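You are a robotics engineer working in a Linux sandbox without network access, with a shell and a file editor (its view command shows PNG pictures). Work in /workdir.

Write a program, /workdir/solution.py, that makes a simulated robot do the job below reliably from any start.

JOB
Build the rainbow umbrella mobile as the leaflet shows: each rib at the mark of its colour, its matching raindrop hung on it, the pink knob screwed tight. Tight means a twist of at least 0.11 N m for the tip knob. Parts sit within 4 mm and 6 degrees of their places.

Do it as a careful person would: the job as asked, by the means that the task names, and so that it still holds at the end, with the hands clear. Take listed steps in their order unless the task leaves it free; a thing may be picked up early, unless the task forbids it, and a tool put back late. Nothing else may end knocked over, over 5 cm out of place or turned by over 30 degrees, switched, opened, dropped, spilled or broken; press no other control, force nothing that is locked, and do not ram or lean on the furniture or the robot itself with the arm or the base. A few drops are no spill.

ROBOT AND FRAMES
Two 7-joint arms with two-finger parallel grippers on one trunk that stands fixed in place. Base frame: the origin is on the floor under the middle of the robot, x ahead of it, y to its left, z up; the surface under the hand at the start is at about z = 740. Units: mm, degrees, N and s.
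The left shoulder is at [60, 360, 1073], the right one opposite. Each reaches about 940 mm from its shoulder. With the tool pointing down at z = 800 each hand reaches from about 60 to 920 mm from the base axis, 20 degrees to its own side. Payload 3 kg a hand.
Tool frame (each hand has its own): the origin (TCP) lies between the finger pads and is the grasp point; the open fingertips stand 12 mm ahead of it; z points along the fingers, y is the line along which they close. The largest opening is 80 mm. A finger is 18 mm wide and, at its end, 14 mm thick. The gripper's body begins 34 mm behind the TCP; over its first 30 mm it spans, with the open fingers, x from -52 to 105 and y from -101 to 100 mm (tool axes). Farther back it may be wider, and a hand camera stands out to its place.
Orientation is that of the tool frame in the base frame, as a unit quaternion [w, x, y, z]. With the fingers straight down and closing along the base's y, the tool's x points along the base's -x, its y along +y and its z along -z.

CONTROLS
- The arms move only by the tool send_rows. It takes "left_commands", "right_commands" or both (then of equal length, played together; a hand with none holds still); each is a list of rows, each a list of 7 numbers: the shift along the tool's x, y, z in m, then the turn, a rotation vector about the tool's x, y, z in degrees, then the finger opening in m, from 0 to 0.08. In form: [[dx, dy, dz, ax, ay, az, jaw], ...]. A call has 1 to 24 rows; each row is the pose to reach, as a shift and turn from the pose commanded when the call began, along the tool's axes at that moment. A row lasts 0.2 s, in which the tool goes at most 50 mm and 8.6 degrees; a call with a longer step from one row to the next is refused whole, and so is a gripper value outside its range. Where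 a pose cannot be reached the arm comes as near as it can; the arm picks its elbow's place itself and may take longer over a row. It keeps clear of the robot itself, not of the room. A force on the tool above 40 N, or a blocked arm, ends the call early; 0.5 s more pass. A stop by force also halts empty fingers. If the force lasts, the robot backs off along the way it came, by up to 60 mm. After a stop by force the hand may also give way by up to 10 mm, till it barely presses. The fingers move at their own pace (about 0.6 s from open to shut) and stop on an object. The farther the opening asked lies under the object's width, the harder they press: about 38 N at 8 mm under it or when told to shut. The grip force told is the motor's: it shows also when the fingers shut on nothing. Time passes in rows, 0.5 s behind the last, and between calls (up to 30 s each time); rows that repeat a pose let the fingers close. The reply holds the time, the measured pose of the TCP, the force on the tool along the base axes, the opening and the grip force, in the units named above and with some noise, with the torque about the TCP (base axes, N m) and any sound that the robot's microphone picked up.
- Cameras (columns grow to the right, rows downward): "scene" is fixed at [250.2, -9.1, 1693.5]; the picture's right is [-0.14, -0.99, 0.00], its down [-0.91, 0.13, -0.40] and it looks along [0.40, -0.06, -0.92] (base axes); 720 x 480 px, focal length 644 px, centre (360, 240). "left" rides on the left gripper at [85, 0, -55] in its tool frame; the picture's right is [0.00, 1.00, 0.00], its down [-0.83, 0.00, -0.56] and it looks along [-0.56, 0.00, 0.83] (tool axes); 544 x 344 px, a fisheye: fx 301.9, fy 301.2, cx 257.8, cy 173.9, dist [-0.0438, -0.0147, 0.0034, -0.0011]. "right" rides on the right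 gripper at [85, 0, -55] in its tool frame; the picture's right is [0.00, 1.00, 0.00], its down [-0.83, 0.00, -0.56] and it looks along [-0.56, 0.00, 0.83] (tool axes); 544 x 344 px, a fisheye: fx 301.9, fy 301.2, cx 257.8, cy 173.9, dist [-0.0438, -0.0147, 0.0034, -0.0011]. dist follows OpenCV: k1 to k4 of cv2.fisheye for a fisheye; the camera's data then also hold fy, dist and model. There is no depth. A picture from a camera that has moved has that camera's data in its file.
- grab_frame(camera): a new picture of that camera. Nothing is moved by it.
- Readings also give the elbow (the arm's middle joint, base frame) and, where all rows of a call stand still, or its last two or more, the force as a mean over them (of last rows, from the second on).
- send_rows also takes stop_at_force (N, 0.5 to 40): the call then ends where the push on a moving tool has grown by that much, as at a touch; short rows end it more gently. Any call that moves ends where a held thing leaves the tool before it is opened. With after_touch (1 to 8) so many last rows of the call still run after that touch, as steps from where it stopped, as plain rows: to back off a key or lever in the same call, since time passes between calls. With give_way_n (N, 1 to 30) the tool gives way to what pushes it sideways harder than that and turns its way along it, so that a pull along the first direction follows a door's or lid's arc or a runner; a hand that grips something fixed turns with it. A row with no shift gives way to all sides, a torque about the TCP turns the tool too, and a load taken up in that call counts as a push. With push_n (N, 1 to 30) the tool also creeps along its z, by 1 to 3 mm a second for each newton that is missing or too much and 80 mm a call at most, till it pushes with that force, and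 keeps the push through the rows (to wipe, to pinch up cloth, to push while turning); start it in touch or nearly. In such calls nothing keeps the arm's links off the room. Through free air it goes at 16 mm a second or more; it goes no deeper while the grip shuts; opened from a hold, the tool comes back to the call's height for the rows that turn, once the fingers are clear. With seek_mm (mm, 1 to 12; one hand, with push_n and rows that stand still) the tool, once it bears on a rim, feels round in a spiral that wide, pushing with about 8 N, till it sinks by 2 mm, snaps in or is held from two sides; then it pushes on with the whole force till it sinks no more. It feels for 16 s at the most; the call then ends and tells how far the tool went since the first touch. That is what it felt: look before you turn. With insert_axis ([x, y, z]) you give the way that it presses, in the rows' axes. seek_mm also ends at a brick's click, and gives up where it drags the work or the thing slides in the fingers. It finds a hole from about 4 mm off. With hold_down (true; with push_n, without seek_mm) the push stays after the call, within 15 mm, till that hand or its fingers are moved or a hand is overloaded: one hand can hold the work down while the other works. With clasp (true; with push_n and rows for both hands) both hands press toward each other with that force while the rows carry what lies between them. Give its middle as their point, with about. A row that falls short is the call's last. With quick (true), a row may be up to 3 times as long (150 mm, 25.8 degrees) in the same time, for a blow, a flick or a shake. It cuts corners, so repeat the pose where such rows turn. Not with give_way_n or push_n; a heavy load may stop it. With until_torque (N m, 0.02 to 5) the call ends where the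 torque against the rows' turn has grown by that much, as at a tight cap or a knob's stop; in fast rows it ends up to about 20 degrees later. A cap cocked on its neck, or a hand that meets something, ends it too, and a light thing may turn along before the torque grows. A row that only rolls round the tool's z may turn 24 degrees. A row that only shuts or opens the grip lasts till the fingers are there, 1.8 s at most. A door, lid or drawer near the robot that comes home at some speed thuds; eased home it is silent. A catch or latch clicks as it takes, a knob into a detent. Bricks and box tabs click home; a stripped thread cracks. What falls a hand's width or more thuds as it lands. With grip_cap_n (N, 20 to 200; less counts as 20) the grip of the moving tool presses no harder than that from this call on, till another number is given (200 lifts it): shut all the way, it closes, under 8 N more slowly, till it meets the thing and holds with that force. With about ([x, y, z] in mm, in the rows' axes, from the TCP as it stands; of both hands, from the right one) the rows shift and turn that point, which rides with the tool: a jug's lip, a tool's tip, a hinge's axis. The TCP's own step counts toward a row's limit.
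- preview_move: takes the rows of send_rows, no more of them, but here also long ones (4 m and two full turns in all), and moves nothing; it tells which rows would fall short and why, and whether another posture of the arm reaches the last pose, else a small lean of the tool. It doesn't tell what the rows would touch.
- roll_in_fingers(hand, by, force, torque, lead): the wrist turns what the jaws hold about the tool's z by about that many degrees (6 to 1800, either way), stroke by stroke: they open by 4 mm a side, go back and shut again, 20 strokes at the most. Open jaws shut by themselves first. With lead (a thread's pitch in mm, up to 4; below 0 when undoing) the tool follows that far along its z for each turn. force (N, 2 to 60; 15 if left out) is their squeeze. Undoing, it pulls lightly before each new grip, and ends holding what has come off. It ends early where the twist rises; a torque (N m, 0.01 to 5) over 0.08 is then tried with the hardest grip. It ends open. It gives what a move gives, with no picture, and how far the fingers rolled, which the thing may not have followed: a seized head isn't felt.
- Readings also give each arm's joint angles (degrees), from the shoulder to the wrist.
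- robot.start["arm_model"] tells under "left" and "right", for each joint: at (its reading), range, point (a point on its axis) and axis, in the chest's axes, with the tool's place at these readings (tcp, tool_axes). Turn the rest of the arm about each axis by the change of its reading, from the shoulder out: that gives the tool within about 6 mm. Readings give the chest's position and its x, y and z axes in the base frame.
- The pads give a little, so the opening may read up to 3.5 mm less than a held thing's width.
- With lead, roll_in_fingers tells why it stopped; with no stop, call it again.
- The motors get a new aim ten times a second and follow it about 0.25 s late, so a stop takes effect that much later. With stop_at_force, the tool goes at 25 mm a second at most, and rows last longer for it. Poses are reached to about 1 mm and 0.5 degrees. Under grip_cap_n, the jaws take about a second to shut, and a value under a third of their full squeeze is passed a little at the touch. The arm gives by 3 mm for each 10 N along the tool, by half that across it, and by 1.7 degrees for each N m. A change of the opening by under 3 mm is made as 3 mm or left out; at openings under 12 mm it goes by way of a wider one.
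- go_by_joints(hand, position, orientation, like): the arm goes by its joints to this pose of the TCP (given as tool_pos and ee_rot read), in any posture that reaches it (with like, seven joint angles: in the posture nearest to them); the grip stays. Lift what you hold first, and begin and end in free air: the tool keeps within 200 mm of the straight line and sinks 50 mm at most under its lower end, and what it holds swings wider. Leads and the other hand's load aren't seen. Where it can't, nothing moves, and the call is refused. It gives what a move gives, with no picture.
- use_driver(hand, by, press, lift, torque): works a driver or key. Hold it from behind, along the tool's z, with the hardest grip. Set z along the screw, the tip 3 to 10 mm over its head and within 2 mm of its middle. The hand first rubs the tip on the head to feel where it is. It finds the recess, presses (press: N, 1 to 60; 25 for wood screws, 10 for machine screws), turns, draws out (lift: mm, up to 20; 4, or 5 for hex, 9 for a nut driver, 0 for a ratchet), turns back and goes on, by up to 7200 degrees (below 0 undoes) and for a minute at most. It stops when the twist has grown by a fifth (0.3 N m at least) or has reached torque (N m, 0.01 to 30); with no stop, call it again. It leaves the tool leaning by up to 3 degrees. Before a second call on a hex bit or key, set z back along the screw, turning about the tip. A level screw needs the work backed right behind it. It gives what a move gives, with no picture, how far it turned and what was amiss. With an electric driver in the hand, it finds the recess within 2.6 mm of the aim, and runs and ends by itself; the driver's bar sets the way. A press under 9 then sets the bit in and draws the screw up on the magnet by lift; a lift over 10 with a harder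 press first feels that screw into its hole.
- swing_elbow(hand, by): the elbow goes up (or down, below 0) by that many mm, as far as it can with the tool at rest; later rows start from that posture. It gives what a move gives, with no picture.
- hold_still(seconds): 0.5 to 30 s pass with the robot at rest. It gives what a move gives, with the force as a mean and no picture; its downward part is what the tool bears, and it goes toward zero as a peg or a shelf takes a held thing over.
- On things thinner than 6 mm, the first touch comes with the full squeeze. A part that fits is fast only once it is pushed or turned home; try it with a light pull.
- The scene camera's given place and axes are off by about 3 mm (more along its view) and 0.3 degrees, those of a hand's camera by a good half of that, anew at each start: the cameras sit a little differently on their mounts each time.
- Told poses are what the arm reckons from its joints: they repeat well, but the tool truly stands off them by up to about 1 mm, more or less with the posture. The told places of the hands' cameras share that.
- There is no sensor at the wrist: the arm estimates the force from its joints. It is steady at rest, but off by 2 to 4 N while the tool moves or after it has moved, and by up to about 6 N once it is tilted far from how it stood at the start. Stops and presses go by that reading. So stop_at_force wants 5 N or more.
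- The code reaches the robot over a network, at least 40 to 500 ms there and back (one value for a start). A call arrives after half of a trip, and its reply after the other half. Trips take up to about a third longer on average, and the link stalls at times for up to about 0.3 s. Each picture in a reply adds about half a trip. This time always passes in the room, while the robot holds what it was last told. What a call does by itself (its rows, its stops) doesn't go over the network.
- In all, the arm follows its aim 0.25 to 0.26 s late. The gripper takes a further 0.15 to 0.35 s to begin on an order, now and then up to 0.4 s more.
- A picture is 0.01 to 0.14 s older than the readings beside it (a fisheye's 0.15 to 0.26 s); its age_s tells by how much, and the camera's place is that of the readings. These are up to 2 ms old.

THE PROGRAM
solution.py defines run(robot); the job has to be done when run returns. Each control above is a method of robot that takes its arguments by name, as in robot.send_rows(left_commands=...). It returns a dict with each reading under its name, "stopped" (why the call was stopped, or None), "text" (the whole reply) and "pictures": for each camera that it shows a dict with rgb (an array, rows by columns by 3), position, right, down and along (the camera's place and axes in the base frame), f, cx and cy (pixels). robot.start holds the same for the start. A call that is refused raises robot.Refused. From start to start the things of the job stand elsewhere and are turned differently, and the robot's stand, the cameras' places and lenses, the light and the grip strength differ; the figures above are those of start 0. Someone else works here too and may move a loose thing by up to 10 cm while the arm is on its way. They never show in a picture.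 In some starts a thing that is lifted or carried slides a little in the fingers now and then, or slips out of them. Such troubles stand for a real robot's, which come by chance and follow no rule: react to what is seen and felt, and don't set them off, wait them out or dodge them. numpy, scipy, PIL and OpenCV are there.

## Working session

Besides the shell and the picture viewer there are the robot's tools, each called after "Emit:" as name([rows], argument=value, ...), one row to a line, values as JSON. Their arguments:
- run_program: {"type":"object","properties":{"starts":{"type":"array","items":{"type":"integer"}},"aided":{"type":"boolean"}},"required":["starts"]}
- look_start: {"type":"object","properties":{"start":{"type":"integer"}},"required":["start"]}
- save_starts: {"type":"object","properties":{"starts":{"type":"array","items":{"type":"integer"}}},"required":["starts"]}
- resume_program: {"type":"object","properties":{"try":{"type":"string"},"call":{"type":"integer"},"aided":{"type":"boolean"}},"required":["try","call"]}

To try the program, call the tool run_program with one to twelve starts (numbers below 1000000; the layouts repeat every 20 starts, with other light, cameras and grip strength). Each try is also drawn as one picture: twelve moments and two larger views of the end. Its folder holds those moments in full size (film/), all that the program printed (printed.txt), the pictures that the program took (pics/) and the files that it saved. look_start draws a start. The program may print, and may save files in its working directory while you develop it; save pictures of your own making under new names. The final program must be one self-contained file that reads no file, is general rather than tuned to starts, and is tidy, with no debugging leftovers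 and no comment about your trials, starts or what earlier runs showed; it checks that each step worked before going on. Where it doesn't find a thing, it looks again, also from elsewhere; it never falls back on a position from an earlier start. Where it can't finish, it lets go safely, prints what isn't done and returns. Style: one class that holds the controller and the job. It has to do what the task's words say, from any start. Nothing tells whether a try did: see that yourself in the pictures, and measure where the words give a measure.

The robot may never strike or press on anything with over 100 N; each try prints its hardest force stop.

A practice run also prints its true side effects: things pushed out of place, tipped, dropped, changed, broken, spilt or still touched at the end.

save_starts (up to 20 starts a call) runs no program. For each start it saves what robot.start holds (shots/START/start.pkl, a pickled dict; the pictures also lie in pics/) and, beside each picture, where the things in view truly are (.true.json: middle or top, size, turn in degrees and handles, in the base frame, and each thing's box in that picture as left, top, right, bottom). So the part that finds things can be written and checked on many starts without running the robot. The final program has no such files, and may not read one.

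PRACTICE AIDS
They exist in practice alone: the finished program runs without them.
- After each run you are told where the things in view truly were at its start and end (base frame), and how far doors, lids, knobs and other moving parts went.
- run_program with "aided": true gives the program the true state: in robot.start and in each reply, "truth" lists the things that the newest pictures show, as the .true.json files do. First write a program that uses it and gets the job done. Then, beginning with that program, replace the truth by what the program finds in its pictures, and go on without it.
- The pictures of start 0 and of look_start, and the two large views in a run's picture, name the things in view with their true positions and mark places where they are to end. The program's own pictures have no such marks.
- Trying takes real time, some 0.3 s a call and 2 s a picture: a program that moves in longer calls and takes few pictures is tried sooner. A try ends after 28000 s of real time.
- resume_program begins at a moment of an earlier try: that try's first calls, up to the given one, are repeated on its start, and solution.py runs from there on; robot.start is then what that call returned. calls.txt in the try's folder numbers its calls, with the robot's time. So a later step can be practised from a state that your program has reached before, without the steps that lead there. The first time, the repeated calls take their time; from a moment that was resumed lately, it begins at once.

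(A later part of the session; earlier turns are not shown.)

```bash
cd /workdir; sed -n 1,360p src/3_job.py
```

```text
# ------------------------------------------------------------------ the job

HANDS = ("left", "right")
OTHER = {"left": "right", "right": "left"}
SIDE = {"left": 1.0, "right": -1.0}
SHOULDER = {"left": np.array([60.0, 360.0]), "right": np.array([60.0, -360.0])}
SHOULDER_HEIGHT = 1073.0
REACH = 722.0               # from a shoulder to its wrist
CLEAR_HEIGHT = 945.0        # above all that stands on the table
ELBOW_ROOM = 178.0          # round the stand's axis, for a hand beside the ribs
TIGHT = 0.11
NOTCH = shift(80.6, 0.0, -2.2)      # a hanging raindrop's hole, in its rib's frame
DROP_LEAN = 15.0
SAG = 1.5                   # of a rib in its slot
TRIES = 3


class Trouble(Exception):
    """A step did not work."""


def kind_of(name):
    return name.split()[-1]


def slot_pose(stand, colour):
    return stand @ turn(z=colour * SECTOR) @ shift(x=SLOT_RADIUS)


def upright(pose, height):
    return shift(*spot(pose)[:2], height) @ turn(z=bearing(pose[:3, 0]))


def apart(a, b):
    """The level distance between two poses."""
    return norm(spot(a)[:2] - spot(b)[:2])


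class MobileBuilder:
    def __init__(self, robot):
        self.robot = robot
        self.readings = dict(robot.start)
        self.opening = {hand: 80.0 for hand in HANDS}
        self.mount = {hand: np.eye(4) for hand in HANDS}    # corrections of the cameras' places
        self.white = {}
        self.things = {}
        self.held = {}              # hand: the name of what it holds, and the tool in that thing's frame
        self.mounted = ["stand"]    # the stand and all that is on it
        self.area = None            # the cells of the table round the racks
        self.site = None            # where the mobile is built
        self.taken_from = {}

    # -------------------------------------------------------------- moving

    def tool(self, hand):
        w, x, y, z = self.readings[hand + "_ee_rot"]
        pose = shift(*self.readings[hand + "_tool_pos"])
        pose[:3, :3] = Rotation.from_quat([x, y, z, w]).as_matrix()
        return pose

    def width(self, hand):
        return self.readings[hand + "_grip_width"]

    def pose(self, name):
        return self.things[name]["pose"]

    def set_pose(self, name, pose):
        motion = pose @ inv(self.pose(name))
        for key in self.mounted if name == "stand" else [name]:
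            self.things[key]["pose"] = motion @ self.pose(key)

    def call(self, control, **arguments):
        reply = getattr(self.robot, control)(**arguments)
        self.readings.update(reply)
        for hand, (name, grip) in self.held.items():
            self.set_pose(name, self.tool(hand) @ inv(grip))
        return reply

    def wrist(self, hand, pose):
        """The middle of the wrist's range at this place, as a turn about the vertical."""
        return bearing(spot(pose)[:2] - SHOULDER[hand]) - 57.0 * SIDE[hand]

    def yaw(self, hand, pose):
        return wrap(bearing(pose[:3, 1]) - 90.0, self.wrist(hand, pose))

    def strain(self, hand, pose):
        """Below 1 where the arm reaches a pose, and the smaller the more easily."""
        x, y, z = carry(inv(pose @ shift(z=-210.0)), [*SHOULDER[hand], SHOULDER_HEIGHT])
        return max(np.hypot(np.hypot(x, y) - 88.0, z) / REACH,
                   abs(self.yaw(hand, pose) - self.wrist(hand, pose)) / 165.0)

    def send(self, hand, poses, start=None, **options):
        """Plays poses as rows; tells whether they all ran."""
        start = self.tool(hand) if start is None else start
        rows = [[*(step[:3] / 1000), *step[3:], self.opening[hand] / 1000]
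                for step in (untwist(inv(start) @ pose) for pose in poses)]
        reply = self.call("send_rows", **{hand + "_commands": np.array(rows).tolist()}, **options)
        miss = untwist(inv(poses[-1]) @ self.tool(hand))
        return not reply["stopped"] and norm(miss[:3]) < 12.0 and norm(miss[3:]) < 4.0

    def leg(self, hand, start, goal, speed):
        """The poses of a straight move that eases in and out."""
        swing = self.yaw(hand, goal) - self.yaw(hand, start)
        tilt = untwist(inv(start) @ turn(z=-swing) @ goal)[3:]
        way = spot(goal) - spot(start)
        count = int(max(norm(way) / (0.2 * speed), (abs(swing) + norm(tilt)) / 8.2) + 2.0)
        pace = np.minimum(np.minimum(np.arange(1, count + 1), np.arange(count, 0, -1)) / 2.0, 1.0)
        return [shift(*(spot(start) + part * way)) @ turn(z=part * swing) @ shift(*-spot(start))
                @ start @ turn(*(part * tilt)) for part in np.cumsum(pace) / pace.sum()]

    def move(self, hand, *goals, speed=220.0, **options):
        """Goes through the goals on straight ways; tells whether the hand got there."""
        poses = [self.tool(hand)]
        for goal in goals:
            poses += self.leg(hand, poses[-1], goal, speed)
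        poses.append(poses[-1])
        for chunk in np.array_split(np.arange(1, len(poses)), int(np.ceil((len(poses) - 1) / 21))):
            if not self.send(hand, [poses[k] for k in chunk], poses[chunk[0] - 1], **options):
                return False
        return True

    def go(self, hand, *goals, **options):
        if not self.move(hand, *goals, **options):
            raise Trouble(f"the {hand} hand did not get where it should")

    def slide(self, hand, place, **options):
        """Shifts the held part to a place without turning it; tells whether it got there."""
        way = spot(place) - spot(self.pose(self.held[hand][0]))
        return self.move(hand, shift(*way) @ self.tool(hand), **options)

    def settle(self, hand, pose):
        """Brings the held part to a pose in free air and makes up for what the arm falls short."""
        self.go(hand, self.tool_for(hand, pose), speed=25.0, stop_at_force=8.0)
        for _ in range(2):
            if norm(spot(pose) - spot(self.pose(self.held[hand][0]))) > 0.6:
                self.slide(hand, pose)

    def rise(self, hand, height):
        self.go(hand, self.tool(hand) @ shift(z=-height), speed=70.0)

    def over(self, hand, pose):
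        """The pose lifted till the hand and its load clear all that is on the table."""
        load = 70.0 if hand in self.held and kind_of(self.held[hand][0]) in ("rib", "raindrop") else 15.0
        return shift(z=max(CLEAR_HEIGHT + load - pose[2, 3], 0.0)) @ pose

    def straighten(self, hand):
        """Keeps the elbow in the arm's upright plane, away from the room to either side."""
        joints = self.readings[hand + "_joint angles"]
        if abs(joints[2]) > 15.0:
            toward = bearing(spot(self.tool(hand) @ shift(z=-210.0))[:2] - SHOULDER[hand])
            like = [float(-SIDE[hand] * toward), joints[1], 0.0, joints[3], 0.0, joints[5], joints[6]]
            self.call("go_by_joints", hand=hand, position=list(self.readings[hand + "_tool_pos"]),
                      orientation=list(self.readings[hand + "_ee_rot"]), like=like)

    def travel(self, hand, goal):
        """Up, across and down."""
        for pose in (self.tool(hand), goal):
            corner = self.over(hand, pose)
            if norm(untwist(inv(self.tool(hand)) @ corner)) > 3.0:
                self.go(hand, corner)
            self.straighten(hand)
        if corner[2, 3] > goal[2, 3]:
            self.go(hand, goal)

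    def park(self, hand):
        rest = shift(340.0, 340.0 * SIDE[hand], 1130.0) @ DOWN
        if apart(self.tool(hand), rest) > 30.0:
            self.travel(hand, rest)

    def set_fingers(self, hand, opening):
        self.opening[hand] = opening
        self.send(hand, [self.tool(hand)] * 2)

    def hold(self, hand, name):
        """Notes that the hand holds a thing, which the fingers have centred between them."""
        pose = inv(self.tool(hand)) @ self.pose(name)
        normal = pose[:3, 1] if kind_of(name) in ("rib", "raindrop") else unit(np.cross(pose[:3, 2], (1, 0, 0)))
        pose[:3, :3] = turn(*np.degrees(np.cross(normal, (0, np.sign(normal[1]), 0))))[:3, :3] @ pose[:3, :3]
        pose[1, 3] = 0.0
        self.held[hand] = name, inv(pose)
        self.set_pose(name, self.tool(hand) @ pose)

    def holder(self, name):
        return next((hand for hand, (key, _) in self.held.items() if key == name), None)

    def release(self, hand, opening):
        self.held.pop(hand, None)
        self.set_fingers(hand, opening)

    def tool_for(self, hand, pose):
        """Where the tool has to be for the part that it holds to be at `pose`."""
        return pose @ self.held[hand][1]

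    def room(self, pose, opening, skip):
        """The least gap between the hand, as it comes along its z, and the things round it."""
        points = carry(inv(pose), np.vstack([carry(item["pose"], item["shape"]["skin"])
                                             for name, item in self.things.items() if name not in skip]))
        gaps = [np.maximum(low - [0, 0, 1000] - points, points - high)
                for _, low, high, _ in hand_shape(opening)["solids"]]
        return min((norm(np.maximum(gap, 0), axis=1) + np.minimum(gap.max(1), 0)).min() for gap in gaps)

    def overreach(self, pose):
        """How far the hand goes behind the racks, where the leaflet leans back, or far to their right."""
        x, y, z = carry(pose, [(0, 101, -36), (0, -101, -36), (106, 0, -38), (-53, 0, -42)]).T
        behind = x - self.pose("rib rack")[0, 3] - 0.65 * (z - TABLE) - 125.0
        beside = self.pose("raindrop rack")[1, 3] - 240.0 - y
        return max(behind.max(), beside.max(), 0.0)

    # -------------------------------------------------------------- seeing

    def look(self, hand):
        picture = self.call("grab_frame", camera=hand)["pictures"][hand]
        u, _, v = np.linalg.svd(np.array([picture["right"], picture["down"], picture["along"]]).T)
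        told = shift(*picture["position"])
        told[:3, :3] = u @ v
        tool = told @ inv(CAMERA)
        if hand not in self.white:
            self.white[hand] = white_balance(picture["rgb"])
        return {"rgb": (picture["rgb"] / self.white[hand]).astype(np.float32),
                "pose": tool @ self.mount[hand] @ CAMERA, "tool": tool, "hand": hand,
                "opening": self.width(hand), "focal": np.array([picture["f"], picture["fy"]]),
                "centre": np.array([picture["cx"], picture["cy"]]) - 0.5, "dist": list(picture["dist"]),
                "hands": [thing(hand_shape(self.width(h)), self.tool(h)) for h in HANDS]}

    def calibrate(self, hand, views):
        """Finds how the camera sits on the hand from the finger pads in its pictures."""
        own = [{**view, "pose": CAMERA, "hands": []} for view in views]
        motion, share, _ = fit(own, [thing(pads_shape(views[0]["opening"]), np.eye(4), DARK)],
                               [2, 2, 2, 0.2, 0.2, 0.2], reaches=(12, 8, 4, 2, 2), frame=shift(*spot(CAMERA)))
        if share < 0.5:
            raise Trouble(f"the {hand} camera does not show its fingers")
        self.mount[hand] = inv(motion)
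        for view in views:
            view["pose"] = view["tool"] @ self.mount[hand] @ CAMERA

    def match(self, views, names, slack, guess=None, **options):
        """Fits known things as one body; gives the first one's pose, the share and the points found."""
        guess = self.pose(names[0]) if guess is None else guess
        step = guess @ inv(self.pose(names[0]))
        items = [{**self.things[name], "pose": step @ self.pose(name)} for name in names]
        others = [item for name, item in self.things.items() if name not in names]
        motion, share, found = fit(views, items, slack, others, **options)
        return motion @ guess, share, found

    def locate(self, views, name, slack, least=0.6, **options):
        """Corrects the pose of a thing that is about where it is thought to be; tells whether it is."""
        pose, share, _ = self.match(views, self.mounted if name == "stand" else [name], slack, **options)
        if share > least:
            self.set_pose(name, pose)
        return share > least

    def find_rack(self, views, kind):
        best = 0.0, None, None
        for guess in rack_guesses(views, SHAPES[kind + " rack"]):
            parts = [thing(SHAPES[kind], guess @ place) for place in RACK_PLACES[kind]]
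            votes = np.array([face_tones(views, part, [p for p in parts if p is not part]) for part in parts])
            for part, tone in zip(parts, linear_sum_assignment(-votes)[1]):
                part["tone"] = tone
            motion, share, _ = fit(views, parts, [6, 6, 1, 0.1, 0.1, 3], reaches=(8, 6, 4, 3, 2), frame=guess)
            if share > best[0]:
                best = share, motion @ guess, [{**part, "pose": motion @ part["pose"]} for part in parts]
        share, rack, parts = best
        if share > 0.4:
            self.things[kind + " rack"] = thing(SHAPES[kind + " rack"], rack)
            self.things.update({f"{COLOURS[part['tone']]} {kind}": part for part in parts})
        return share > 0.4

    def find(self, views, name, least=0.55):
        """Searches the whole table for the stand, the ring or the knob; tells whether it is there."""
        self.things.setdefault(name, thing(SHAPES[name], np.eye(4), {"ring": DARK, "knob": PINK}.get(name)))
        if name == "stand":
            ribs = [self.things[key]["tone"] for key in self.mounted if kind_of(key) == "rib"]
            names, guesses = self.mounted, stand_guesses(views, self.area, ribs)
        else:
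            names, guesses = [name], {"ring": ring_guesses, "knob": knob_guesses}[name](views, self.area)
        slack = [8, 8, 0.3, 0.1, 0.1, 6 if name == "stand" else 0.1]
        matches = [self.match(views, names, slack, guess, reaches=(14, 9, 6, 4, 2.5, 2)) for guess in guesses]
        pose, share, found = max(matches, key=lambda match: match[2] * (match[1] > least))
        if share > least and found > 30:
            self.set_pose(name, upright(pose, guesses[0][2, 3]))
        return share > least and found > 30

    def see_stand(self, view):
        """Makes sure of the stand's pose, last by its hub alone, as the ribs have play."""
        self.set_pose("stand", upright(self.pose("stand"), HUB_TOP))
        if not (self.locate([view], "stand", [3, 3, 0.3, 0.1, 0.1, 2], 0.5, reaches=(9, 6, 4, 2.5, 2))
                or self.find([view], "stand", 0.35)):
            raise Trouble("the stand is not to be seen")
        pose, share, found = self.match([view], ["stand"], [1, 1, 0.3, 0.1, 0.1, 1], reaches=(3, 2, 2))
        if share > 0.6 and found > 20:
            self.set_pose("stand", pose)

    def see_rib(self, views, name):
        """Finds how a mounted rib sits in its slot."""
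        guess = slot_pose(self.pose("stand"), self.things[name]["tone"]) @ turn(y=SAG)
        if not self.locate(views, name, [1, 1, 1, 2, 3, 2], 0.55, guess=guess, reaches=(12, 8, 5, 3, 2, 2)):
            raise Trouble(f"the {name} is not to be seen in its slot")

    def survey(self):
        views = []
        for hand, y in (("left", 110.0), ("right", -230.0)):
            own = []
            for x, tilt in ((540.0, 0.0), (620.0, 28.0)):
                self.travel(hand, shift(x, y, 1060.0) @ turn(y=tilt) @ DOWN)
                own.append(self.look(hand))
            self.calibrate(hand, own)
            views += own
            self.park(hand)
        for kind in ("rib", "raindrop"):
            if not self.find_rack(views, kind):
                raise Trouble(f"the {kind}s were not found")
        x, left, right = self.pose("rib rack")[0, 3], self.pose("rib rack")[1, 3], self.pose("raindrop rack")[1, 3]
        self.area = ((GRID > (x - 200.0, right - 290.0)) & (GRID < (x + 280.0, left + 150.0))).all(2)
        for name in ("stand", "ring", "knob"):
            if not self.find(views, name):
                raise Trouble(f"the {name} was not found")
        y = (left + right) / 2 - 2.0
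        reached = [SHOULDER[hand][0] + np.sqrt(farthest ** 2 - (y - SHOULDER[hand][1]) ** 2)
                   for hand, farthest in (("left", 726.0), ("right", 595.0))]
        self.site = shift(min(x - 50.0, *reached), y, HUB_TOP)

    # -------------------------------------------------------------- picking up and setting down

    def grips(self, name):
        """The ways to take a thing, as tool poses in its frame, and its width between the fingers."""
        kind, down = kind_of(name), turn(x=180)
        if kind == "rib":
            return [shift(17, 0, 49 + 0.6 * abs(angle)) @ turn(x=angle) @ down for angle in (0, -5, 5)], 4.0
        if kind == "raindrop":
            return [shift(z=35) @ turn(z=angle) @ down for angle in (0, 180)], 4.0
        if kind != "stand":
            height, width = {"ring": (14.5, 36.0), "knob": (16.0, 25.0)}[kind]
        elif "knob" in self.mounted:
            height, width = KNOB_SEAT + 16.0, 25.0
        elif len(self.mounted) > 1:
            height, width = (KNOB_SEAT if "ring" in self.mounted else RING_SEAT) + 14.0, 5.0
        else:
            height, width = 48.0, 14.0
        return [shift(z=height) @ turn(z=angle) @ down for angle in range(0, 360, 15)], width

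    def best_grip(self, name, hands, goal=None):
        """The hand and the grip with the most room, also at `goal`."""
        grips, width = self.grips(name)
        skip = self.mounted if name == "stand" else [name]
        places, options = [self.pose(name)] + ([] if goal is None else [goal]), []
        for rank, grip in enumerate(grips):
            poses = [place @ grip for place in places]
            room = min(self.room(pose, width + 14.0, skip) for pose in poses)
            for hand in hands:
                strain = max(self.strain(hand, pose) for pose in poses)
                swing = abs(self.yaw(hand, poses[0]) - self.yaw(hand, self.tool(hand)))
                if strain < 1.0 and room > 1.5:
                    merit = min(room, 10.0) - min(self.overreach(poses[0]), 20.0) \
                        - 0.05 * self.overreach(poses[0]) - 1.5 * lean(poses[0])
                    options.append((merit - strain - 0.002 * swing, rank, hand))
        if not options:
            raise Trouble(f"there is no way to take the {name}")
        _, rank, hand = max(options)
```

```bash
cd /workdir; sed -n 360,700p src/3_job.py
```

```text
        _, rank, hand = max(options)
        return hand, grips[rank]

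    def see_before_grip(self, view, name):
        """Finds a thing from close by; tells whether it is where it was thought to be."""
        before, kind = self.pose(name), kind_of(name)
        if kind == "stand":
            self.see_stand(view)
        elif kind in ("ring", "knob"):
            if not (self.locate([view], name, [3, 3, 0.3, 0.1, 0.1, 0.1]) or self.find([view], name)):
                raise Trouble(f"the {name} is not to be seen")
        else:
            row = [name] + [key for key in self.things
                            if kind_of(key) == kind and key not in [name, *self.mounted]]
            pose, share, _ = self.match([view], row, [2, 2, 1, 0.1, 0.1, 0.5])
            if not self.locate([view], name, [0.5, 0.5, 0.3, 1, 1, 1], guess=pose if share > 0.5 else None,
                               reaches=(3, 2, 2)):
                raise Trouble(f"the {name} is not to be seen")
        return apart(before, self.pose(name)) < 8.0

    def pick(self, name, hands=HANDS, goal=None):
        """Grips a thing; gives the hand that holds it."""
        if self.holder(name):
            return self.holder(name)
        width = self.grips(name)[1]
        for _ in range(3):
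            hand, grip = self.best_grip(name, hands, goal)
            self.park(OTHER[hand])
            self.opening[hand] = width + 14.0
            self.travel(hand, shift(z=50.0) @ self.pose(name) @ grip)
            if self.see_before_grip(self.look(hand), name):
                break
        else:
            raise Trouble(f"the {name} does not stay put")
        self.go(hand, self.pose(name) @ grip, speed=25.0, stop_at_force=8.0)
        self.set_fingers(hand, 0.0)
        if abs(self.width(hand) - width) > 2.5:
            raise Trouble(f"the {name} is not between the fingers")
        self.taken_from[name] = self.tool(hand)
        self.hold(hand, name)
        return hand

    def set_down(self, hand, tool):
        """Puts a round part on the table, with the tool at about this pose."""
        name = self.held[hand][0]
        self.travel(hand, shift(z=15.0) @ tool)
        self.check_width(hand)
        self.move(hand, shift(z=-1.0) @ tool, speed=15.0, stop_at_force=7.0)
        self.release(hand, self.width(hand) + 14.0)
        self.set_pose(name, upright(self.pose(name), TABLE))

    def free_place(self, name):
        """A place for a round part beyond the raindrops' rack, away from the other one."""
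        other = self.pose("ring" if name == "knob" else "knob")
        places = [shift(x, -125.0, -RACK_HEIGHT) @ upright(self.pose("raindrop rack"), TABLE + RACK_HEIGHT)
                  for x in (-60.0, 60.0)]
        return max(places, key=lambda place: min(apart(place, other), 100.0))

    def move_stand(self, goal):
        """Carries the stand just above the table."""
        hand = self.pick("stand", [hand for hand in HANDS if hand not in self.held], goal)
        self.go(hand, shift(z=7.0) @ self.tool(hand), speed=25.0)
        self.move(hand, self.tool_for(hand, shift(z=7.0) @ goal), speed=25.0, stop_at_force=10.0)
        self.go(hand, shift(z=-7.5) @ self.tool(hand), speed=15.0)
        self.release(hand, self.width(hand) + 24.0)
        self.rise(hand, 60.0)
        self.see_stand(self.look(hand))

    def stand_error(self):
        """The turn that the stand lacks for the left wrist to reach all slots; None if it stands well."""
        stand = self.pose("stand")
        error = (self.wrist("left", self.site) - bearing(stand[:3, 0])) % SECTOR - SECTOR / 2
        error *= len(self.mounted) < 8
        return None if apart(stand, self.site) < 18.0 and abs(error) < 9.0 else error

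    def set_stand(self):
        for _ in range(3):
            if self.stand_error() is None:
                return
            self.move_stand(self.site @ turn(z=bearing(self.pose("stand")[:3, 0]) + self.stand_error()))
        raise Trouble("the stand does not get to its place")

    def clear_site(self, name):
        """Sets the ring or the knob aside where it would end under the ribs or in the stand's way."""
        start = spot(self.pose("stand"))
        way = [shift(*(start + part * (spot(self.site) - start))) for part in np.linspace(0, 1, 9)]
        if self.holder(name) or apart(self.pose(name), self.site) < ELBOW_ROOM \
                or min(apart(self.pose(name), pose) for pose in way) < 92.0:
            hand = self.pick(name, ["right"])
            self.set_down(hand, shift(*spot(self.free_place(name))[:2], self.taken_from[name][2, 3])
                          @ turn(z=90.0) @ DOWN)

    # -------------------------------------------------------------- what is in the hand

    def check_width(self, hand):
        if self.width(hand) < 1.5:
            raise Trouble(f"the {self.held[hand][0]} has slipped out")

    def check_grip(self, hand, view):
        """Tells whether the held part sits in the fingers as it did."""
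        self.check_width(hand)
        name, tool = self.held[hand][0], self.tool(hand)
        if name in ("ring", "knob"):
            item = {**self.things[name], "shape": hole_shape() if name == "ring" else SHAPES[name]}
            motion, share, _ = fit([view], [item], [4, 1, 0.2, 0.2, 6 if name == "knob" else 0.2, 0.1],
                                   reaches=(12, 8, 4, 2, 2), frame=tool)
            step = untwist(inv(tool) @ motion @ tool)
            return share > 0.4 and abs(step[0]) < 3.0 and abs(step[4]) < 4.0
        step = far_end_shift(view, self.things[name])
        if step is None or norm(step) > 1.3:
            return False
        self.set_pose(name, shift(*step) @ self.pose(name))
        self.hold(hand, name)
        return True

    def gauge(self, hand):
        """Shows a flat part that has slid in the fingers to the other hand's camera."""
        name, other, side = self.held[hand][0], OTHER[hand], SIDE[hand]
        station = shift(self.site[0, 3], self.site[1, 3] + 120.0 * side, 1020.0)
        self.travel(hand, station @ DOWN)
        self.travel(other, station @ shift(-15.0, -165.0 * side, 75.0) @ turn(z=90.0 * side) @ turn(y=-34) @ DOWN)
        view, tool = self.look(other), self.tool(hand)
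        self.park(other)
        matches = [self.match([view], [name], [8, 0.8, 8, 0.3, 15, 0.3], tool @ turn(y=angle) @ inv(self.held[hand][1]),
                              frame=tool, reaches=(12, 8, 5, 3, 2)) for angle in range(-40, 41, 10)]
        pose, share, _ = max(matches, key=lambda match: match[2])
        if share < 0.55:
            raise Trouble(f"the {name} is not to be made out in the fingers")
        self.set_pose(name, pose)
        self.hold(hand, name)
        step = far_end_shift(self.look(hand), self.things[name])
        if step is not None:
            self.set_pose(name, shift(*step) @ self.pose(name))
            self.hold(hand, name)

    def bring(self, hand, way, rib=None):
        """Brings the held part down along the poses `way()`, which move with the stand or a rib."""
        name = self.held[hand][0]
        for _ in range(3):
            self.travel(hand, self.over(hand, self.tool_for(hand, way()[0])))
            high = self.look(hand)
            self.see_stand(high)
            if self.stand_error() is not None:
                raise Trouble("the stand has been moved")
            if self.check_grip(hand, high):
                if rib:
                    self.see_rib([high], rib)
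                self.go(hand, *(self.tool_for(hand, pose) for pose in way()))
                low = self.look(hand)
                if rib:
                    self.see_rib([high, low], rib)
                else:
                    self.see_stand(low)
                if self.check_grip(hand, low):
                    return
            if name in ("ring", "knob"):
                self.set_down(hand, self.taken_from[name])
                break
            self.gauge(hand)
        raise Trouble(f"the {name} slid in the fingers")

    def insert(self, hand, seat, depth):
        """Lowers the held part `depth` into its seat, feeling its way on a rim; tells whether it is in."""
        name, enough = self.held[hand][0], seat[2, 3] + depth / 2
        self.settle(hand, shift(z=depth + 5.0) @ seat)
        self.slide(hand, shift(z=-2.0) @ seat, speed=6.0, stop_at_force=7.0)
        if self.pose(name)[2, 3] > enough:
            self.send(hand, [self.tool(hand)] * 4, push_n=10.0, seek_mm=4.0,
                      insert_axis=(-self.tool(hand)[2, :3]).tolist())
        self.check_width(hand)
        return self.pose(name)[2, 3] <= enough

    def is_fast(self, hand):
        """Tries the held part with a light pull."""
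        before = self.tool(hand)
        fast = not self.move(hand, shift(z=9.0) @ before, speed=6.0, stop_at_force=6.0)
        self.check_width(hand)
        if fast:
            self.go(hand, before, speed=6.0)
        return fast

    # -------------------------------------------------------------- the leaflet's steps

    def on_axis(self, hand, height):
        """The pose for a held round part over the hub, with the camera looking between two ribs."""
        stand = self.pose("stand")
        gap = (self.wrist(hand, stand) + 180.0 - bearing(stand[:3, 0])) // SECTOR + 0.5
        pose = upright(stand, stand[2, 3] + height)
        return pose @ turn(z=gap * SECTOR - bearing(self.held[hand][1][:3, 0]))

    def mount_rib(self, name):
        def slot():
            return slot_pose(self.pose("stand"), self.things[name]["tone"])

        self.set_stand()
        hand = self.pick(name, ["left"])
        self.rise(hand, 25.0)
        self.bring(hand, lambda: [slot() @ shift(12.0, 7.0, 40.0)])
        if not self.insert(hand, slot(), TAB_DEPTH):
            raise Trouble(f"the {name} did not go in")
        self.release(hand, 16.0)
        self.rise(hand, 60.0)
        self.go(hand, self.tool(hand) @ shift(y=-45.0))
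        view = self.look(hand)
        self.see_stand(view)
        self.see_rib([view], name)
        self.mounted.append(name)

    def put_ring(self, name):
        self.set_stand()
        hand = self.pick(name)
        self.bring(hand, lambda: [self.on_axis(hand, STUD_TOP + 25.0)])
        seat = self.on_axis(hand, RING_SEAT)
        if not self.insert(hand, seat, STUD_TOP - RING_SEAT):
            raise Trouble("the ring did not go over the stud")
        self.release(hand, 50.0)
        self.rise(hand, 50.0)
        view = self.look(hand)
        self.see_stand(view)
        if not self.locate([view], name, [1, 1, 1, 2, 2, 0.1], 0.3, guess=seat):
            raise Trouble("the ring does not lie on the ribs")
        self.mounted.append(name)

    def start_knob(self, name):
        self.set_stand()
        hand = self.pick(name)
        self.bring(hand, lambda: [self.on_axis(hand, STUD_TOP + 25.0)])
        if not (self.insert(hand, self.on_axis(hand, STUD_TOP - 3.0), 3.0) or self.is_fast(hand)):
            raise Trouble("the knob did not take on the stud")
        del self.held[hand]
        self.call("roll_in_fingers", hand=hand, by=360, force=15.0, lead=1.2)
        self.opening[hand] = 42.0
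        self.rise(hand, 45.0)
        view = self.look(hand)
        self.see_stand(view)
        if not self.locate([view], name, [1, 1, 3, 1, 1, 0.1], 0.4, reaches=(10, 6, 4, 2, 2),
                           guess=self.pose("stand") @ shift(z=STUD_TOP - 4.0)):
            raise Trouble("the knob is not on the stud")
        self.mounted.append(name)

    def tighten_knob(self, name):
        """Turns the knob home and on till the whole stand turns along, which takes well over TIGHT."""
        hand = min(HANDS, key=lambda hand: apart(self.tool(hand), self.site))
        self.opening[hand] = 42.0
        for _ in range(8):
            before = self.pose("stand")
            grip = shift(*spot(before)[:2], HUB_TOP + KNOB_SEAT + 18.0) \
                @ turn(z=self.wrist(hand, before) + 25.0) @ DOWN
            self.go(hand, shift(z=45.0) @ grip)
            self.go(hand, grip, speed=25.0, stop_at_force=8.0)
            home = self.call("roll_in_fingers", hand=hand, by=720, force=15.0, torque=2 * TIGHT, lead=1.2)["stopped"]
            if home:
                self.go(hand, shift(*(spot(self.tool(hand)) - spot(grip))[:2], -1.5) @ grip)
                self.set_fingers(hand, 0.0)
                self.move(hand, *(self.tool(hand) @ turn(z=angle) for angle in range(10, 51, 10)))
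                self.set_fingers(hand, 42.0)
            self.rise(hand, 45.0)
            view = self.look(hand)
            self.see_stand(view)
            self.locate([view], name, [0.5, 0.5, 3, 0.3, 0.3, 0.1], 0.4, reaches=(10, 6, 4, 2, 2))
            turned = -untwist(inv(before) @ self.pose("stand"))[5]
            if home and turned > 15.0 and self.pose(name)[2, 3] < HUB_TOP + KNOB_SEAT + 3.0:
                return
        raise Trouble("the knob does not get tight")

    def hang_raindrop(self, name):
        rib = name.replace("raindrop", "rib")

        def hook(out, up, tilt=DROP_LEAN):
            poses = [self.pose(rib) @ NOTCH @ shift(out, 0.0, up) @ turn(y=tilt) @ turn(z=side)
                     for side in (-90, 90)]
            return min(poses, key=lambda pose: abs(self.yaw(hand, self.tool_for(hand, pose))
                                                   - self.wrist(hand, self.pose("stand"))))

        self.set_stand()
        hand = self.pick(name, ["right"])
        self.rise(hand, 25.0)
        self.bring(hand, lambda: [hook(32.0, 12.0, 0.0), hook(24.0, 6.2)], rib)
        self.settle(hand, hook(19.0, 6.2))
        self.slide(hand, hook(0.0, 6.2), speed=8.0, stop_at_force=6.0)
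        self.locate([self.look(hand)], rib, [4, 0.5, 0.3, 0.2, 0.2, 0.5], reaches=(20, 10, 5, 3, 2))
        if abs((inv(self.pose(rib) @ NOTCH) @ self.pose(name))[0, 3]) > 2.0:
            self.go(hand, shift(*self.pose(rib)[:3, 0] * 28.0) @ self.tool(hand), speed=12.0)
            raise Trouble(f"the {name} did not go over its hook")
        hanging = hook(0.0, 0.0)
        self.let_hang(hand, hook)
        if not self.locate([self.look(hand)], name, [2, 2, 2, 5, 5, 5],
                           guess=upright(hanging, hanging[2, 3])):
            raise Trouble(f"the {name} does not hang on its rib")
        self.mounted.append(name)

    def let_hang(self, hand, hook):
        self.go(hand, self.tool_for(hand, hook(0.0, 0.5)), speed=10.0)
        self.release(hand, 12.0)
        self.opening[hand] = 22.0
        self.rise(hand, 40.0)

    def recover(self):
        """Gets the hands clear after a step that did not work."""
        for hand in HANDS:
            if hand in self.held and (self.width(hand) < 1.5 or self.held[hand][0] == "stand"):
                name, grip = self.held.pop(hand)
                if name != "stand":
                    self.lost(hand, name, grip)
            if self.tool(hand)[2, 3] < CLEAR_HEIGHT:
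                if hand not in self.held:
                    self.set_fingers(hand, min(self.width(hand) + 8.0, 80.0))
                self.move(hand, self.over(hand, self.tool(hand)), speed=60.0)
            if hand in self.held and kind_of(self.held[hand][0]) in ("rib", "raindrop"):
                self.gauge(hand)

    def lost(self, hand, name, grip):
        self.set_pose(name, self.taken_from[name] @ inv(grip))

    def attempt(self, step, name):
        """Does a step, anew where it goes wrong; tells whether it worked."""
        for _ in range(TRIES):
            try:
                step(name)
                return True
            except (Trouble, self.robot.Refused) as trouble:
                print(f"{name}: {trouble}")
                self.recover()
        return False

    def run(self):
        self.survey()
        steps = [(self.clear_site, "knob"), (self.clear_site, "ring")]
        steps += [(self.mount_rib, colour + " rib") for colour in COLOURS]
        steps += [(self.put_ring, "ring"), (self.start_knob, "knob"), (self.tighten_knob, "knob")]
        steps += [(self.hang_raindrop, colour + " raindrop") for colour in COLOURS]
        for step, name in steps:
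            if not self.attempt(step, name):
                return
        for hand in HANDS:
            self.park(hand)


def run(robot):
    MobileBuilder(robot).run()
```

```bash
cd /workdir; cat dev/hook.py dev/x6.py dev/mk.sh dev/ds.py dev/fin.py dev/rp.py dev/tr.py dev/ed.py; ls runs | tail -20
```

```text
# ================================================================== dev hook
import pickle as _pk, time as _tm, traceback as _tb, os as _os, sys as _sys
np.set_printoptions(suppress=True, linewidth=220, precision=2)
_LOG = []; _REC = []; _FITS = []; _STATES = {}; _B = []
_init0 = MobileBuilder.__init__
def _init(self, robot): _init0(self, robot); _B.append(self)
MobileBuilder.__init__ = _init
def _snap(b):
    import copy
    d = {k: copy.deepcopy(v) for k, v in vars(b).items() if k not in ('robot', 'readings', 'things')}
    d['things'] = {n: dict(t, shape=_name(t), pose=t['pose'].copy()) for n, t in b.things.items()}
    return d
def restore(robot, run, call):
    'call: numbered as in that run\'s own log'
    b = MobileBuilder(robot); d = _pk.load(open(f'/workdir/runs/{run}/states.pkl', 'rb'))[call]
    vars(b).update(d)
    for t in b.things.values(): t['shape'] = SHAPES[t['shape']]
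    rec = _pk.load(open(f'/workdir/runs/{run}/rec.pkl', 'rb'))
    for r in rec[:call + 1]: b.readings.update(r[2])
    b.readings.update(robot.start)
    return b
def log(*a): _LOG.append(' '.join(str(x) for x in a))
def brief(p): return np.round([*spot(p), *Rotation.from_matrix(p[:3,:3]).as_euler('ZYX',degrees=True)],1)
class Spy:
    def __init__(s, robot, replay=None):
        s.r = robot; s.replay = replay or []; s.start = s.replay[0][2] if s.replay else robot.start; s.n = 0; s.h = 'left'
        _REC.append(('start', {}, s.start))
    def __getattr__(s, name):
        if name == 'Refused': return s.r.Refused
        def f(**kw):
            if _B: _STATES[s.n] = _snap(_B[-1])
            s.n += 1
            if s.n < len(s.replay):
                rep = s.replay[s.n][2]
                assert s.replay[s.n][0] == name, ('replay differs', s.n, name, s.replay[s.n][0])
            else:
                try: rep = getattr(s.r, name)(**kw)
                except Exception as e:
                    log(f'#{s.n}', name, 'REFUSED', e); raise
            _REC.append((name, kw, rep))
            h = s.h = kw.get('hand') or ('left' if 'left_commands' in kw else 'right' if 'right_commands' in kw else s.h)
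            o = {k: v for k, v in kw.items() if not k.endswith('_commands')}
            if name == 'grab_frame': log(f'#{s.n} picture', kw['camera'], *[l for l in rep['text'].split('\n') if l.startswith('heard')])
            elif h + '_tool_pos' in rep:
                log(f'#{s.n}', name[:4], h[0], len(kw.get(h + '_commands', [])), o or '', 'p', np.array(rep[h + '_tool_pos']), 'F', np.array(rep[h + '_ft_force']), 'M', rep[h + '_moment'][2], 'w', rep[h + '_grip_width'], 't', rep['clock'], 'STOP ' + str(rep['stopped'])[:90] if rep['stopped'] else '')
                extra = [l for l in rep['text'].split('\n') if not l.startswith(('left', 'right', 'clock', 'chest', 'stopped', 'stops so far'))]
                if extra: log('     text:', ' | '.join(extra)[:400])
            return rep
        return f
_fit0 = fit
def _name(it):
    for k, v in SHAPES.items():
        if it['shape'] is v: return k
    return 'pads'
def fit(views, items, slack, others=(), **kw):
    r = _fit0(views, items, slack, others, **kw)
    fr = kw.get('frame'); fr = items[0]['pose'] if fr is None else fr
    log(f'   fit{len(_FITS)}', _name(items[0]), items[0]['tone'], f'x{len(items)} v{len(views)}', 'd', untwist(inv(fr) @ r[0] @ fr), 'share %.2f n %d' % r[1:3], 'at', brief(r[0] @ fr))
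    _FITS.append(dict(views=list(views), items=[dict(i) for i in items], others=[dict(i) for i in others], slack=slack, kw=kw, out=r))
    return r
def _finish():
    open('log.txt', 'w').write('\n'.join(_LOG) + '\n')
    _pk.dump(_REC, open('rec.pkl', 'wb')); _pk.dump(_STATES, open('states.pkl', 'wb'))
    if _os.environ.get('KEEPFITS'): _pk.dump(_FITS, open('fits.pkl', 'wb'))
_run0 = globals().get('run')
RESUME = None
def run(robot):
    replay = None
    if RESUME: replay = _pk.load(open(f'/workdir/runs/{RESUME[0]}/rec.pkl', 'rb'))[:RESUME[1] + 1]
    try: (globals().get('experiment') or _run0)(Spy(robot, replay))
    except Exception: log(_tb.format_exc()); print(_tb.format_exc()[-500:])
    finally: _finish()

_print0 = print
def print(*a): log('PRINT', *a); _print0(*a)
_att0 = MobileBuilder.attempt
def _att(self, step, *a): log('=====', step.__name__, *a); return _att0(self, step, *a)
MobileBuilder.attempt = _att
_fes0 = far_end_shift
def far_end_shift(view, item):
    r = _fes0(view, item); log('   far end', None if r is None else view['tool'][:3, :3].T @ r); return r

def _let_hang(self, hand, hook):
    v = (len(self.mounted) + int(abs(self.robot.start['left_tool_pos'][0]) * 10)) % 4
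    log('VARIANT', 'ABCD'[v])
    self.go(hand, self.tool_for(hand, hook(-1.5, 0.5 if v < 2 else -0.7)), speed=10.0)
    inward = -unit(self.tool(hand)[:3, 1] * (self.tool(hand)[:3, 1] @ (spot(self.tool(hand)) - spot(self.pose('stand')))) * [1, 1, 0])
    self.release(hand, 12.0)
    if v in (1, 2):
        t = self.tool(hand)
        self.go(hand, shift(*4.0 * inward) @ t @ shift(z=-6.0), shift(*5.0 * inward) @ t @ shift(z=-16.0), speed=8.0)
        self.opening[hand] = 22.0
        self.rise(hand, 25.0)
    else:
        self.opening[hand] = 22.0
        self.rise(hand, 40.0)
MobileBuilder.let_hang = _let_hang
_lost0 = MobileBuilder.lost
def _lost(self, hand, name, grip):
    log('LOST', name, brief(self.pose(name)), 'taken', brief(self.taken_from[name]))
    x, y = spot(self.pose(name))[:2]
    self.opening[hand] = 60.0
    self.call('grab_frame', camera='scene')
    for dx, yaw in ((0, -40), (0, 40)):
        self.travel(hand, shift(x + dx, y, 980.0) @ turn(z=self.wrist(hand, self.pose(name)) + yaw + 57 * SIDE[hand]) @ DOWN); self.look(hand)
    _lost0(self, hand, name, grip)
MobileBuilder.lost = _lost
def _att2(self, step, *a):
    try: ok = _att(self, step, *a)
    except Exception: log(_tb.format_exc()); print('CRASH', step.__name__, *a); ok = False
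    if not ok and self.held: return False
    return ok or step.__name__ in ('hang_raindrop', 'mount_rib')
MobileBuilder.attempt = _att2
#!/bin/bash
# mk.sh [experiment files]: dev build
cd /workdir; cat src/*.py dev/hook.py "$@" > solution.py; python3 -c "import ast;ast.parse(open('solution.py').read())"
"""views from recorded runs, with the builder's state just before each"""
import pickle,glob,numpy as np
def ns(src='solution.py'):
    G={}; exec(open(src).read(),G); return G
def views(G,run,want=lambda b,i:True):
    rec=pickle.load(open(run+'/rec.pkl','rb')); st=pickle.load(open(run+'/states.pkl','rb'))
    rd={}
    for i,(name,kw,rep) in enumerate(rec):
        rd.update(rep)
        if name!='grab_frame' or i-1 not in st: continue
        class Rb:
            start=rd; Refused=RuntimeError
            def grab_frame(s,camera): return rep
        b=G['MobileBuilder'](Rb()); G['_B'].clear()
        vars(b).update(st[i-1])
        for t in b.things.values():
            if isinstance(t['shape'],str): t['shape']=G['SHAPES'][t['shape']]
        if want(b,i): yield i,b,b.look(kw['camera']),rep
"""true errors of the hung raindrops, from the last truth that shows each"""
import pickle,sys,glob,numpy as np
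np.set_printoptions(suppress=True,precision=1,linewidth=200)
def wrap(a,p=180): return (a+p/2)%p-p/2
for run in sorted(glob.glob('runs/'+sys.argv[1])):
    rec=pickle.load(open(run+'/rec.pkl','rb')); st=pickle.load(open(run+'/states.pkl','rb'))
    last=st[max(st)]; out=[]
    for nm in last['mounted']:
        if 'raindrop' not in nm: continue
        i=min(k for k in st if nm in st[k]['mounted'])
        P=st[i]['things'][nm]['pose']; Rb=st[i]['things'][nm.replace('raindrop','rib')]['pose']
        rel=np.linalg.inv(Rb)@P
        est=wrap(np.degrees(np.arctan2(rel[1,0],rel[0,0]))-90)
        T=rec[i][2].get('truth')
        if not T: out.append(f"{nm[:3]} est {est:.1f}"); continue
        d=min((t for t in T if 'drop' in t['name'] and 'rack' not in t['name']),key=lambda t:np.linalg.norm(np.array(t['centre'])-P[:3,3]))
        c=Rb[:3,:3]@(40.8,0,23)+Rb[:3,3]
        r=min((t for t in T if 'rib' in t['name'] and 'rack' not in t['name']),key=lambda t:np.linalg.norm(np.array(t['centre'])-c))
        out.append(f"{nm[:3]} {wrap(d['yaw']-r['yaw']-90):.0f}/{est:.1f} t{d['tilt']} x{rel[0,3]-80.6:.1f}")
    print(run[5:],*out,sep=' | ')
"""offline replay of a recorded run through the current solution.py: rp.load(run) -> namespace with _FITS"""
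import sys,pickle; sys.path.insert(0,'dev')
from mont import *
def load(run,upto=None,src='solution.py'):
    G={}; exec(open(src).read(),G)
    rec=pickle.load(open(f'runs/{run}/rec.pkl','rb'))[:upto]
    class Dead:
        Refused=RuntimeError
        def __getattr__(s,n): raise EOFError
    try: (G.get('experiment') or G['_run0'])(G['Spy'](Dead(),rec))
    except Exception as e: print('replay ended:',repr(e)[:200])
    G['rec']=rec
    return G
def overlay(G,v,items,others=(),s=3,pad=20,reach=2,size=None):
    im=up(np.clip(v['rgb'],0,255).astype(np.uint8),s); P=[]
    for it in items:
        pts,sl,off,w=G['match_edges'](v,it,reach,[*v['hands'],*others,*(m for m in items if m is not it)])
        if not len(pts): continue
        px=G['project'](v,pts); P.append(px)
        for p,o,k in zip(px,off,w):
            c=(0,255,0) if k>0 and abs(o)<1 else (255,255,0) if k>0 else (255,0,255)
            cv2.circle(im,tuple(int(round(a*16)) for a in (p+0.5)*s-0.5),16,c,-1,cv2.LINE_AA,4)
    if P:
        P=np.vstack(P); lo=np.maximum(P.min(0)-pad,0); hi=P.max(0)+pad
        im=im[int(lo[1]*s):int(hi[1]*s),int(lo[0]*s):int(hi[0]*s)]
    if size: im=im[:size[1],:size[0]]
    return im[::-1,::-1].copy()
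def show(G,ids,cols=3,s=3,**kw):
    ims=[];lab=[]
    for i in ids:
        f=G['_FITS'][i]; items=[{**it,'pose':f['out'][0]@it['pose']} for it in f['items']]
        for v in f['views']:
            ims.append(overlay(G,v,items,f['others'],s,**kw)); lab.append(f"{i} {f['out'][1]:.2f}")
    mont(ims,cols,labels=lab)
def pics(run,ids=None,cols=3,s=1):
    rec=pickle.load(open(f'runs/{run}/rec.pkl','rb'))
    P=[(i,r[2]['pictures'][r[1]['camera']]['rgb']) for i,r in enumerate(rec) if r[0]=='grab_frame' and (ids is None or i in ids)]
    mont([up(p[::-1,::-1].copy(),s) for i,p in P],cols,labels=[i for i,p in P])
if __name__=='__main__':
    a=sys.argv
    if a[1]=='pics': pics(a[2],None if a[3]=='all' else [int(x) for x in a[3].split(',')],int(a[4]),float(a[5]))
    if a[1]=='fits': show(load(a[2]),[int(x) for x in a[3].split(',')],int(a[4]),float(a[5]))
    if a[1]=='log': print('\n'.join(load(a[2])['_LOG']))
import pickle,sys
rec=pickle.load(open(f'runs/{sys.argv[1]}/rec.pkl','rb'))
keys=sys.argv[3].split(',')
for i in map(int,sys.argv[2].split(',')):
    for t in rec[i][2].get('truth',[]):
        if any(k in t['name'] for k in keys): print(i,t['name'],t['centre'],t['yaw'],t['tilt'],t['foot_top_z'],{k:v for k,v in t.items() if k not in('name','centre','yaw','tilt','foot_top_z','size')} or '')
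class Ed:
    def __init__(s,p): s.p=p; s.s=open(p).read()
    def rep(s,a,b,new):
        i=s.s.index(a); j=s.s.index(b,i) if b else len(s.s); s.s=s.s[:i]+new+s.s[j:]
    def sub(s,a,b):
        assert s.s.count(a)==1,(a,s.s.count(a)); s.s=s.s.replace(a,b)
    def save(s): open(s.p,'w').write(s.s)
015_start200
015_start201
015_start204
015_start207
015_start209
015_start211
015_start212
015_start216
016_start302
016_start303
016_start305
016_start306
016_start308
016_start310
016_start313
016_start314
016_start315
016_start317
016_start318
016_start319
```

```bash
cd /workdir; python3 dev/fin.py '016_*'; for r in runs/016_*; do echo -n "${r#runs/} "; awk '/===== hang/{n=$3} /VARIANT/{printf "%s:%s ", substr(n,1,3), $2}' $r/log.txt; echo; done; ls runs/016_start302; cat runs/016_start302/printed.txt | tail -5
```

```text
016_start302 | red -2/-4.0 t2 x-1.0 | ora 1/-0.6 t2 x-1.4 | yel 0/-0.2 t2 x-0.2 | gre -1/-1.8 t2 x1.6 | tea 3/4.1 t2 x2.0 | blu 4/4.7 t4 x2.1 | pur 1/1.4 t3 x-2.3
016_start303 | red 1/0.3 t3 x-0.5 | ora -3/-3.8 t2 x-1.8 | yel -3/-0.4 t1 x3.0 | gre 1/-0.2 t2 x1.7 | tea 1/1.1 t2 x1.4 | blu -1/-0.3 t1 x-0.1 | pur -3/-1.8 t2 x-2.4
016_start305 | red 0/0.4 t2 x0.7
016_start306 | red 0/0.4 t2 x2.0 | ora -1/-1.0 t3 x0.4 | yel -3/-3.2 t3 x1.8 | gre 2/1.0 t2 x0.5 | tea 0/-0.9 t2 x-1.0 | blu 5/5.2 t4 x1.8 | pur -2/-2.7 t3 x-1.0
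016_start308 | red 3/2.1 t1 x-0.1 | ora 2/1.5 t2 x1.9 | yel 1/1.2 t1 x0.1 | gre -1/-0.0 t2 x2.0 | tea 5/5.3 t4 x2.2 | blu -1/-2.3 t2 x1.5 | pur -1/-2.0 t2 x-0.2
016_start310 | red 1/-0.2 t2 x1.8 | ora 0/0.2 t2 x1.1 | yel 0/0.3 t1 x2.4 | gre 1/1.2 t1 x-0.6 | tea -4/-4.0 t2 x-0.6 | blu -1/-0.7 t2 x0.3 | pur 0/-0.6 t2 x-1.5
016_start313
016_start314 | red 0/-1.0 t4 x-0.9 | ora -2/-2.3 t2 x1.9 | yel -4/-5.5 t5 x1.2 | gre -2/-3.6 t2 x0.1 | tea 2/2.8 t3 x1.9 | blu 1/1.1 t2 x2.6 | pur 2/3.9 t4 x1.9
016_start315
016_start317
016_start318 | red -6/-6.3 t5 x1.7 | ora 2/2.4 t3 x-1.7 | yel -1/-0.3 t1 x-1.0 | gre -4/-3.7 t1 x0.6 | tea 3/3.2 t2 x0.1 | blu 1/2.0 t3 x2.2 | pur 1/0.6 t2 x2.5
016_start319
016_start302 red:B ora:C yel:D gre:A tea:B blu:C pur:D 
016_start303 red:C ora:D yel:A gre:B tea:C blu:D pur:A 
016_start305 red:C 
016_start306 red:A ora:B yel:C gre:D tea:A blu:B pur:C 
016_start308 red:A ora:B yel:C gre:D tea:A blu:B pur:C 
016_start310 red:C ora:D yel:A gre:B tea:C blu:D pur:A 
016_start313 
016_start314 red:D ora:A yel:B gre:C tea:D blu:A pur:B 
016_start315 
016_start317 
016_start318 red:B ora:C yel:D gre:A tea:B blu:C pur:D 
016_start319 
calls.txt
film
film.png
log.txt
pics
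printed.txt
rec.pkl
solution.py
states.pkl
```

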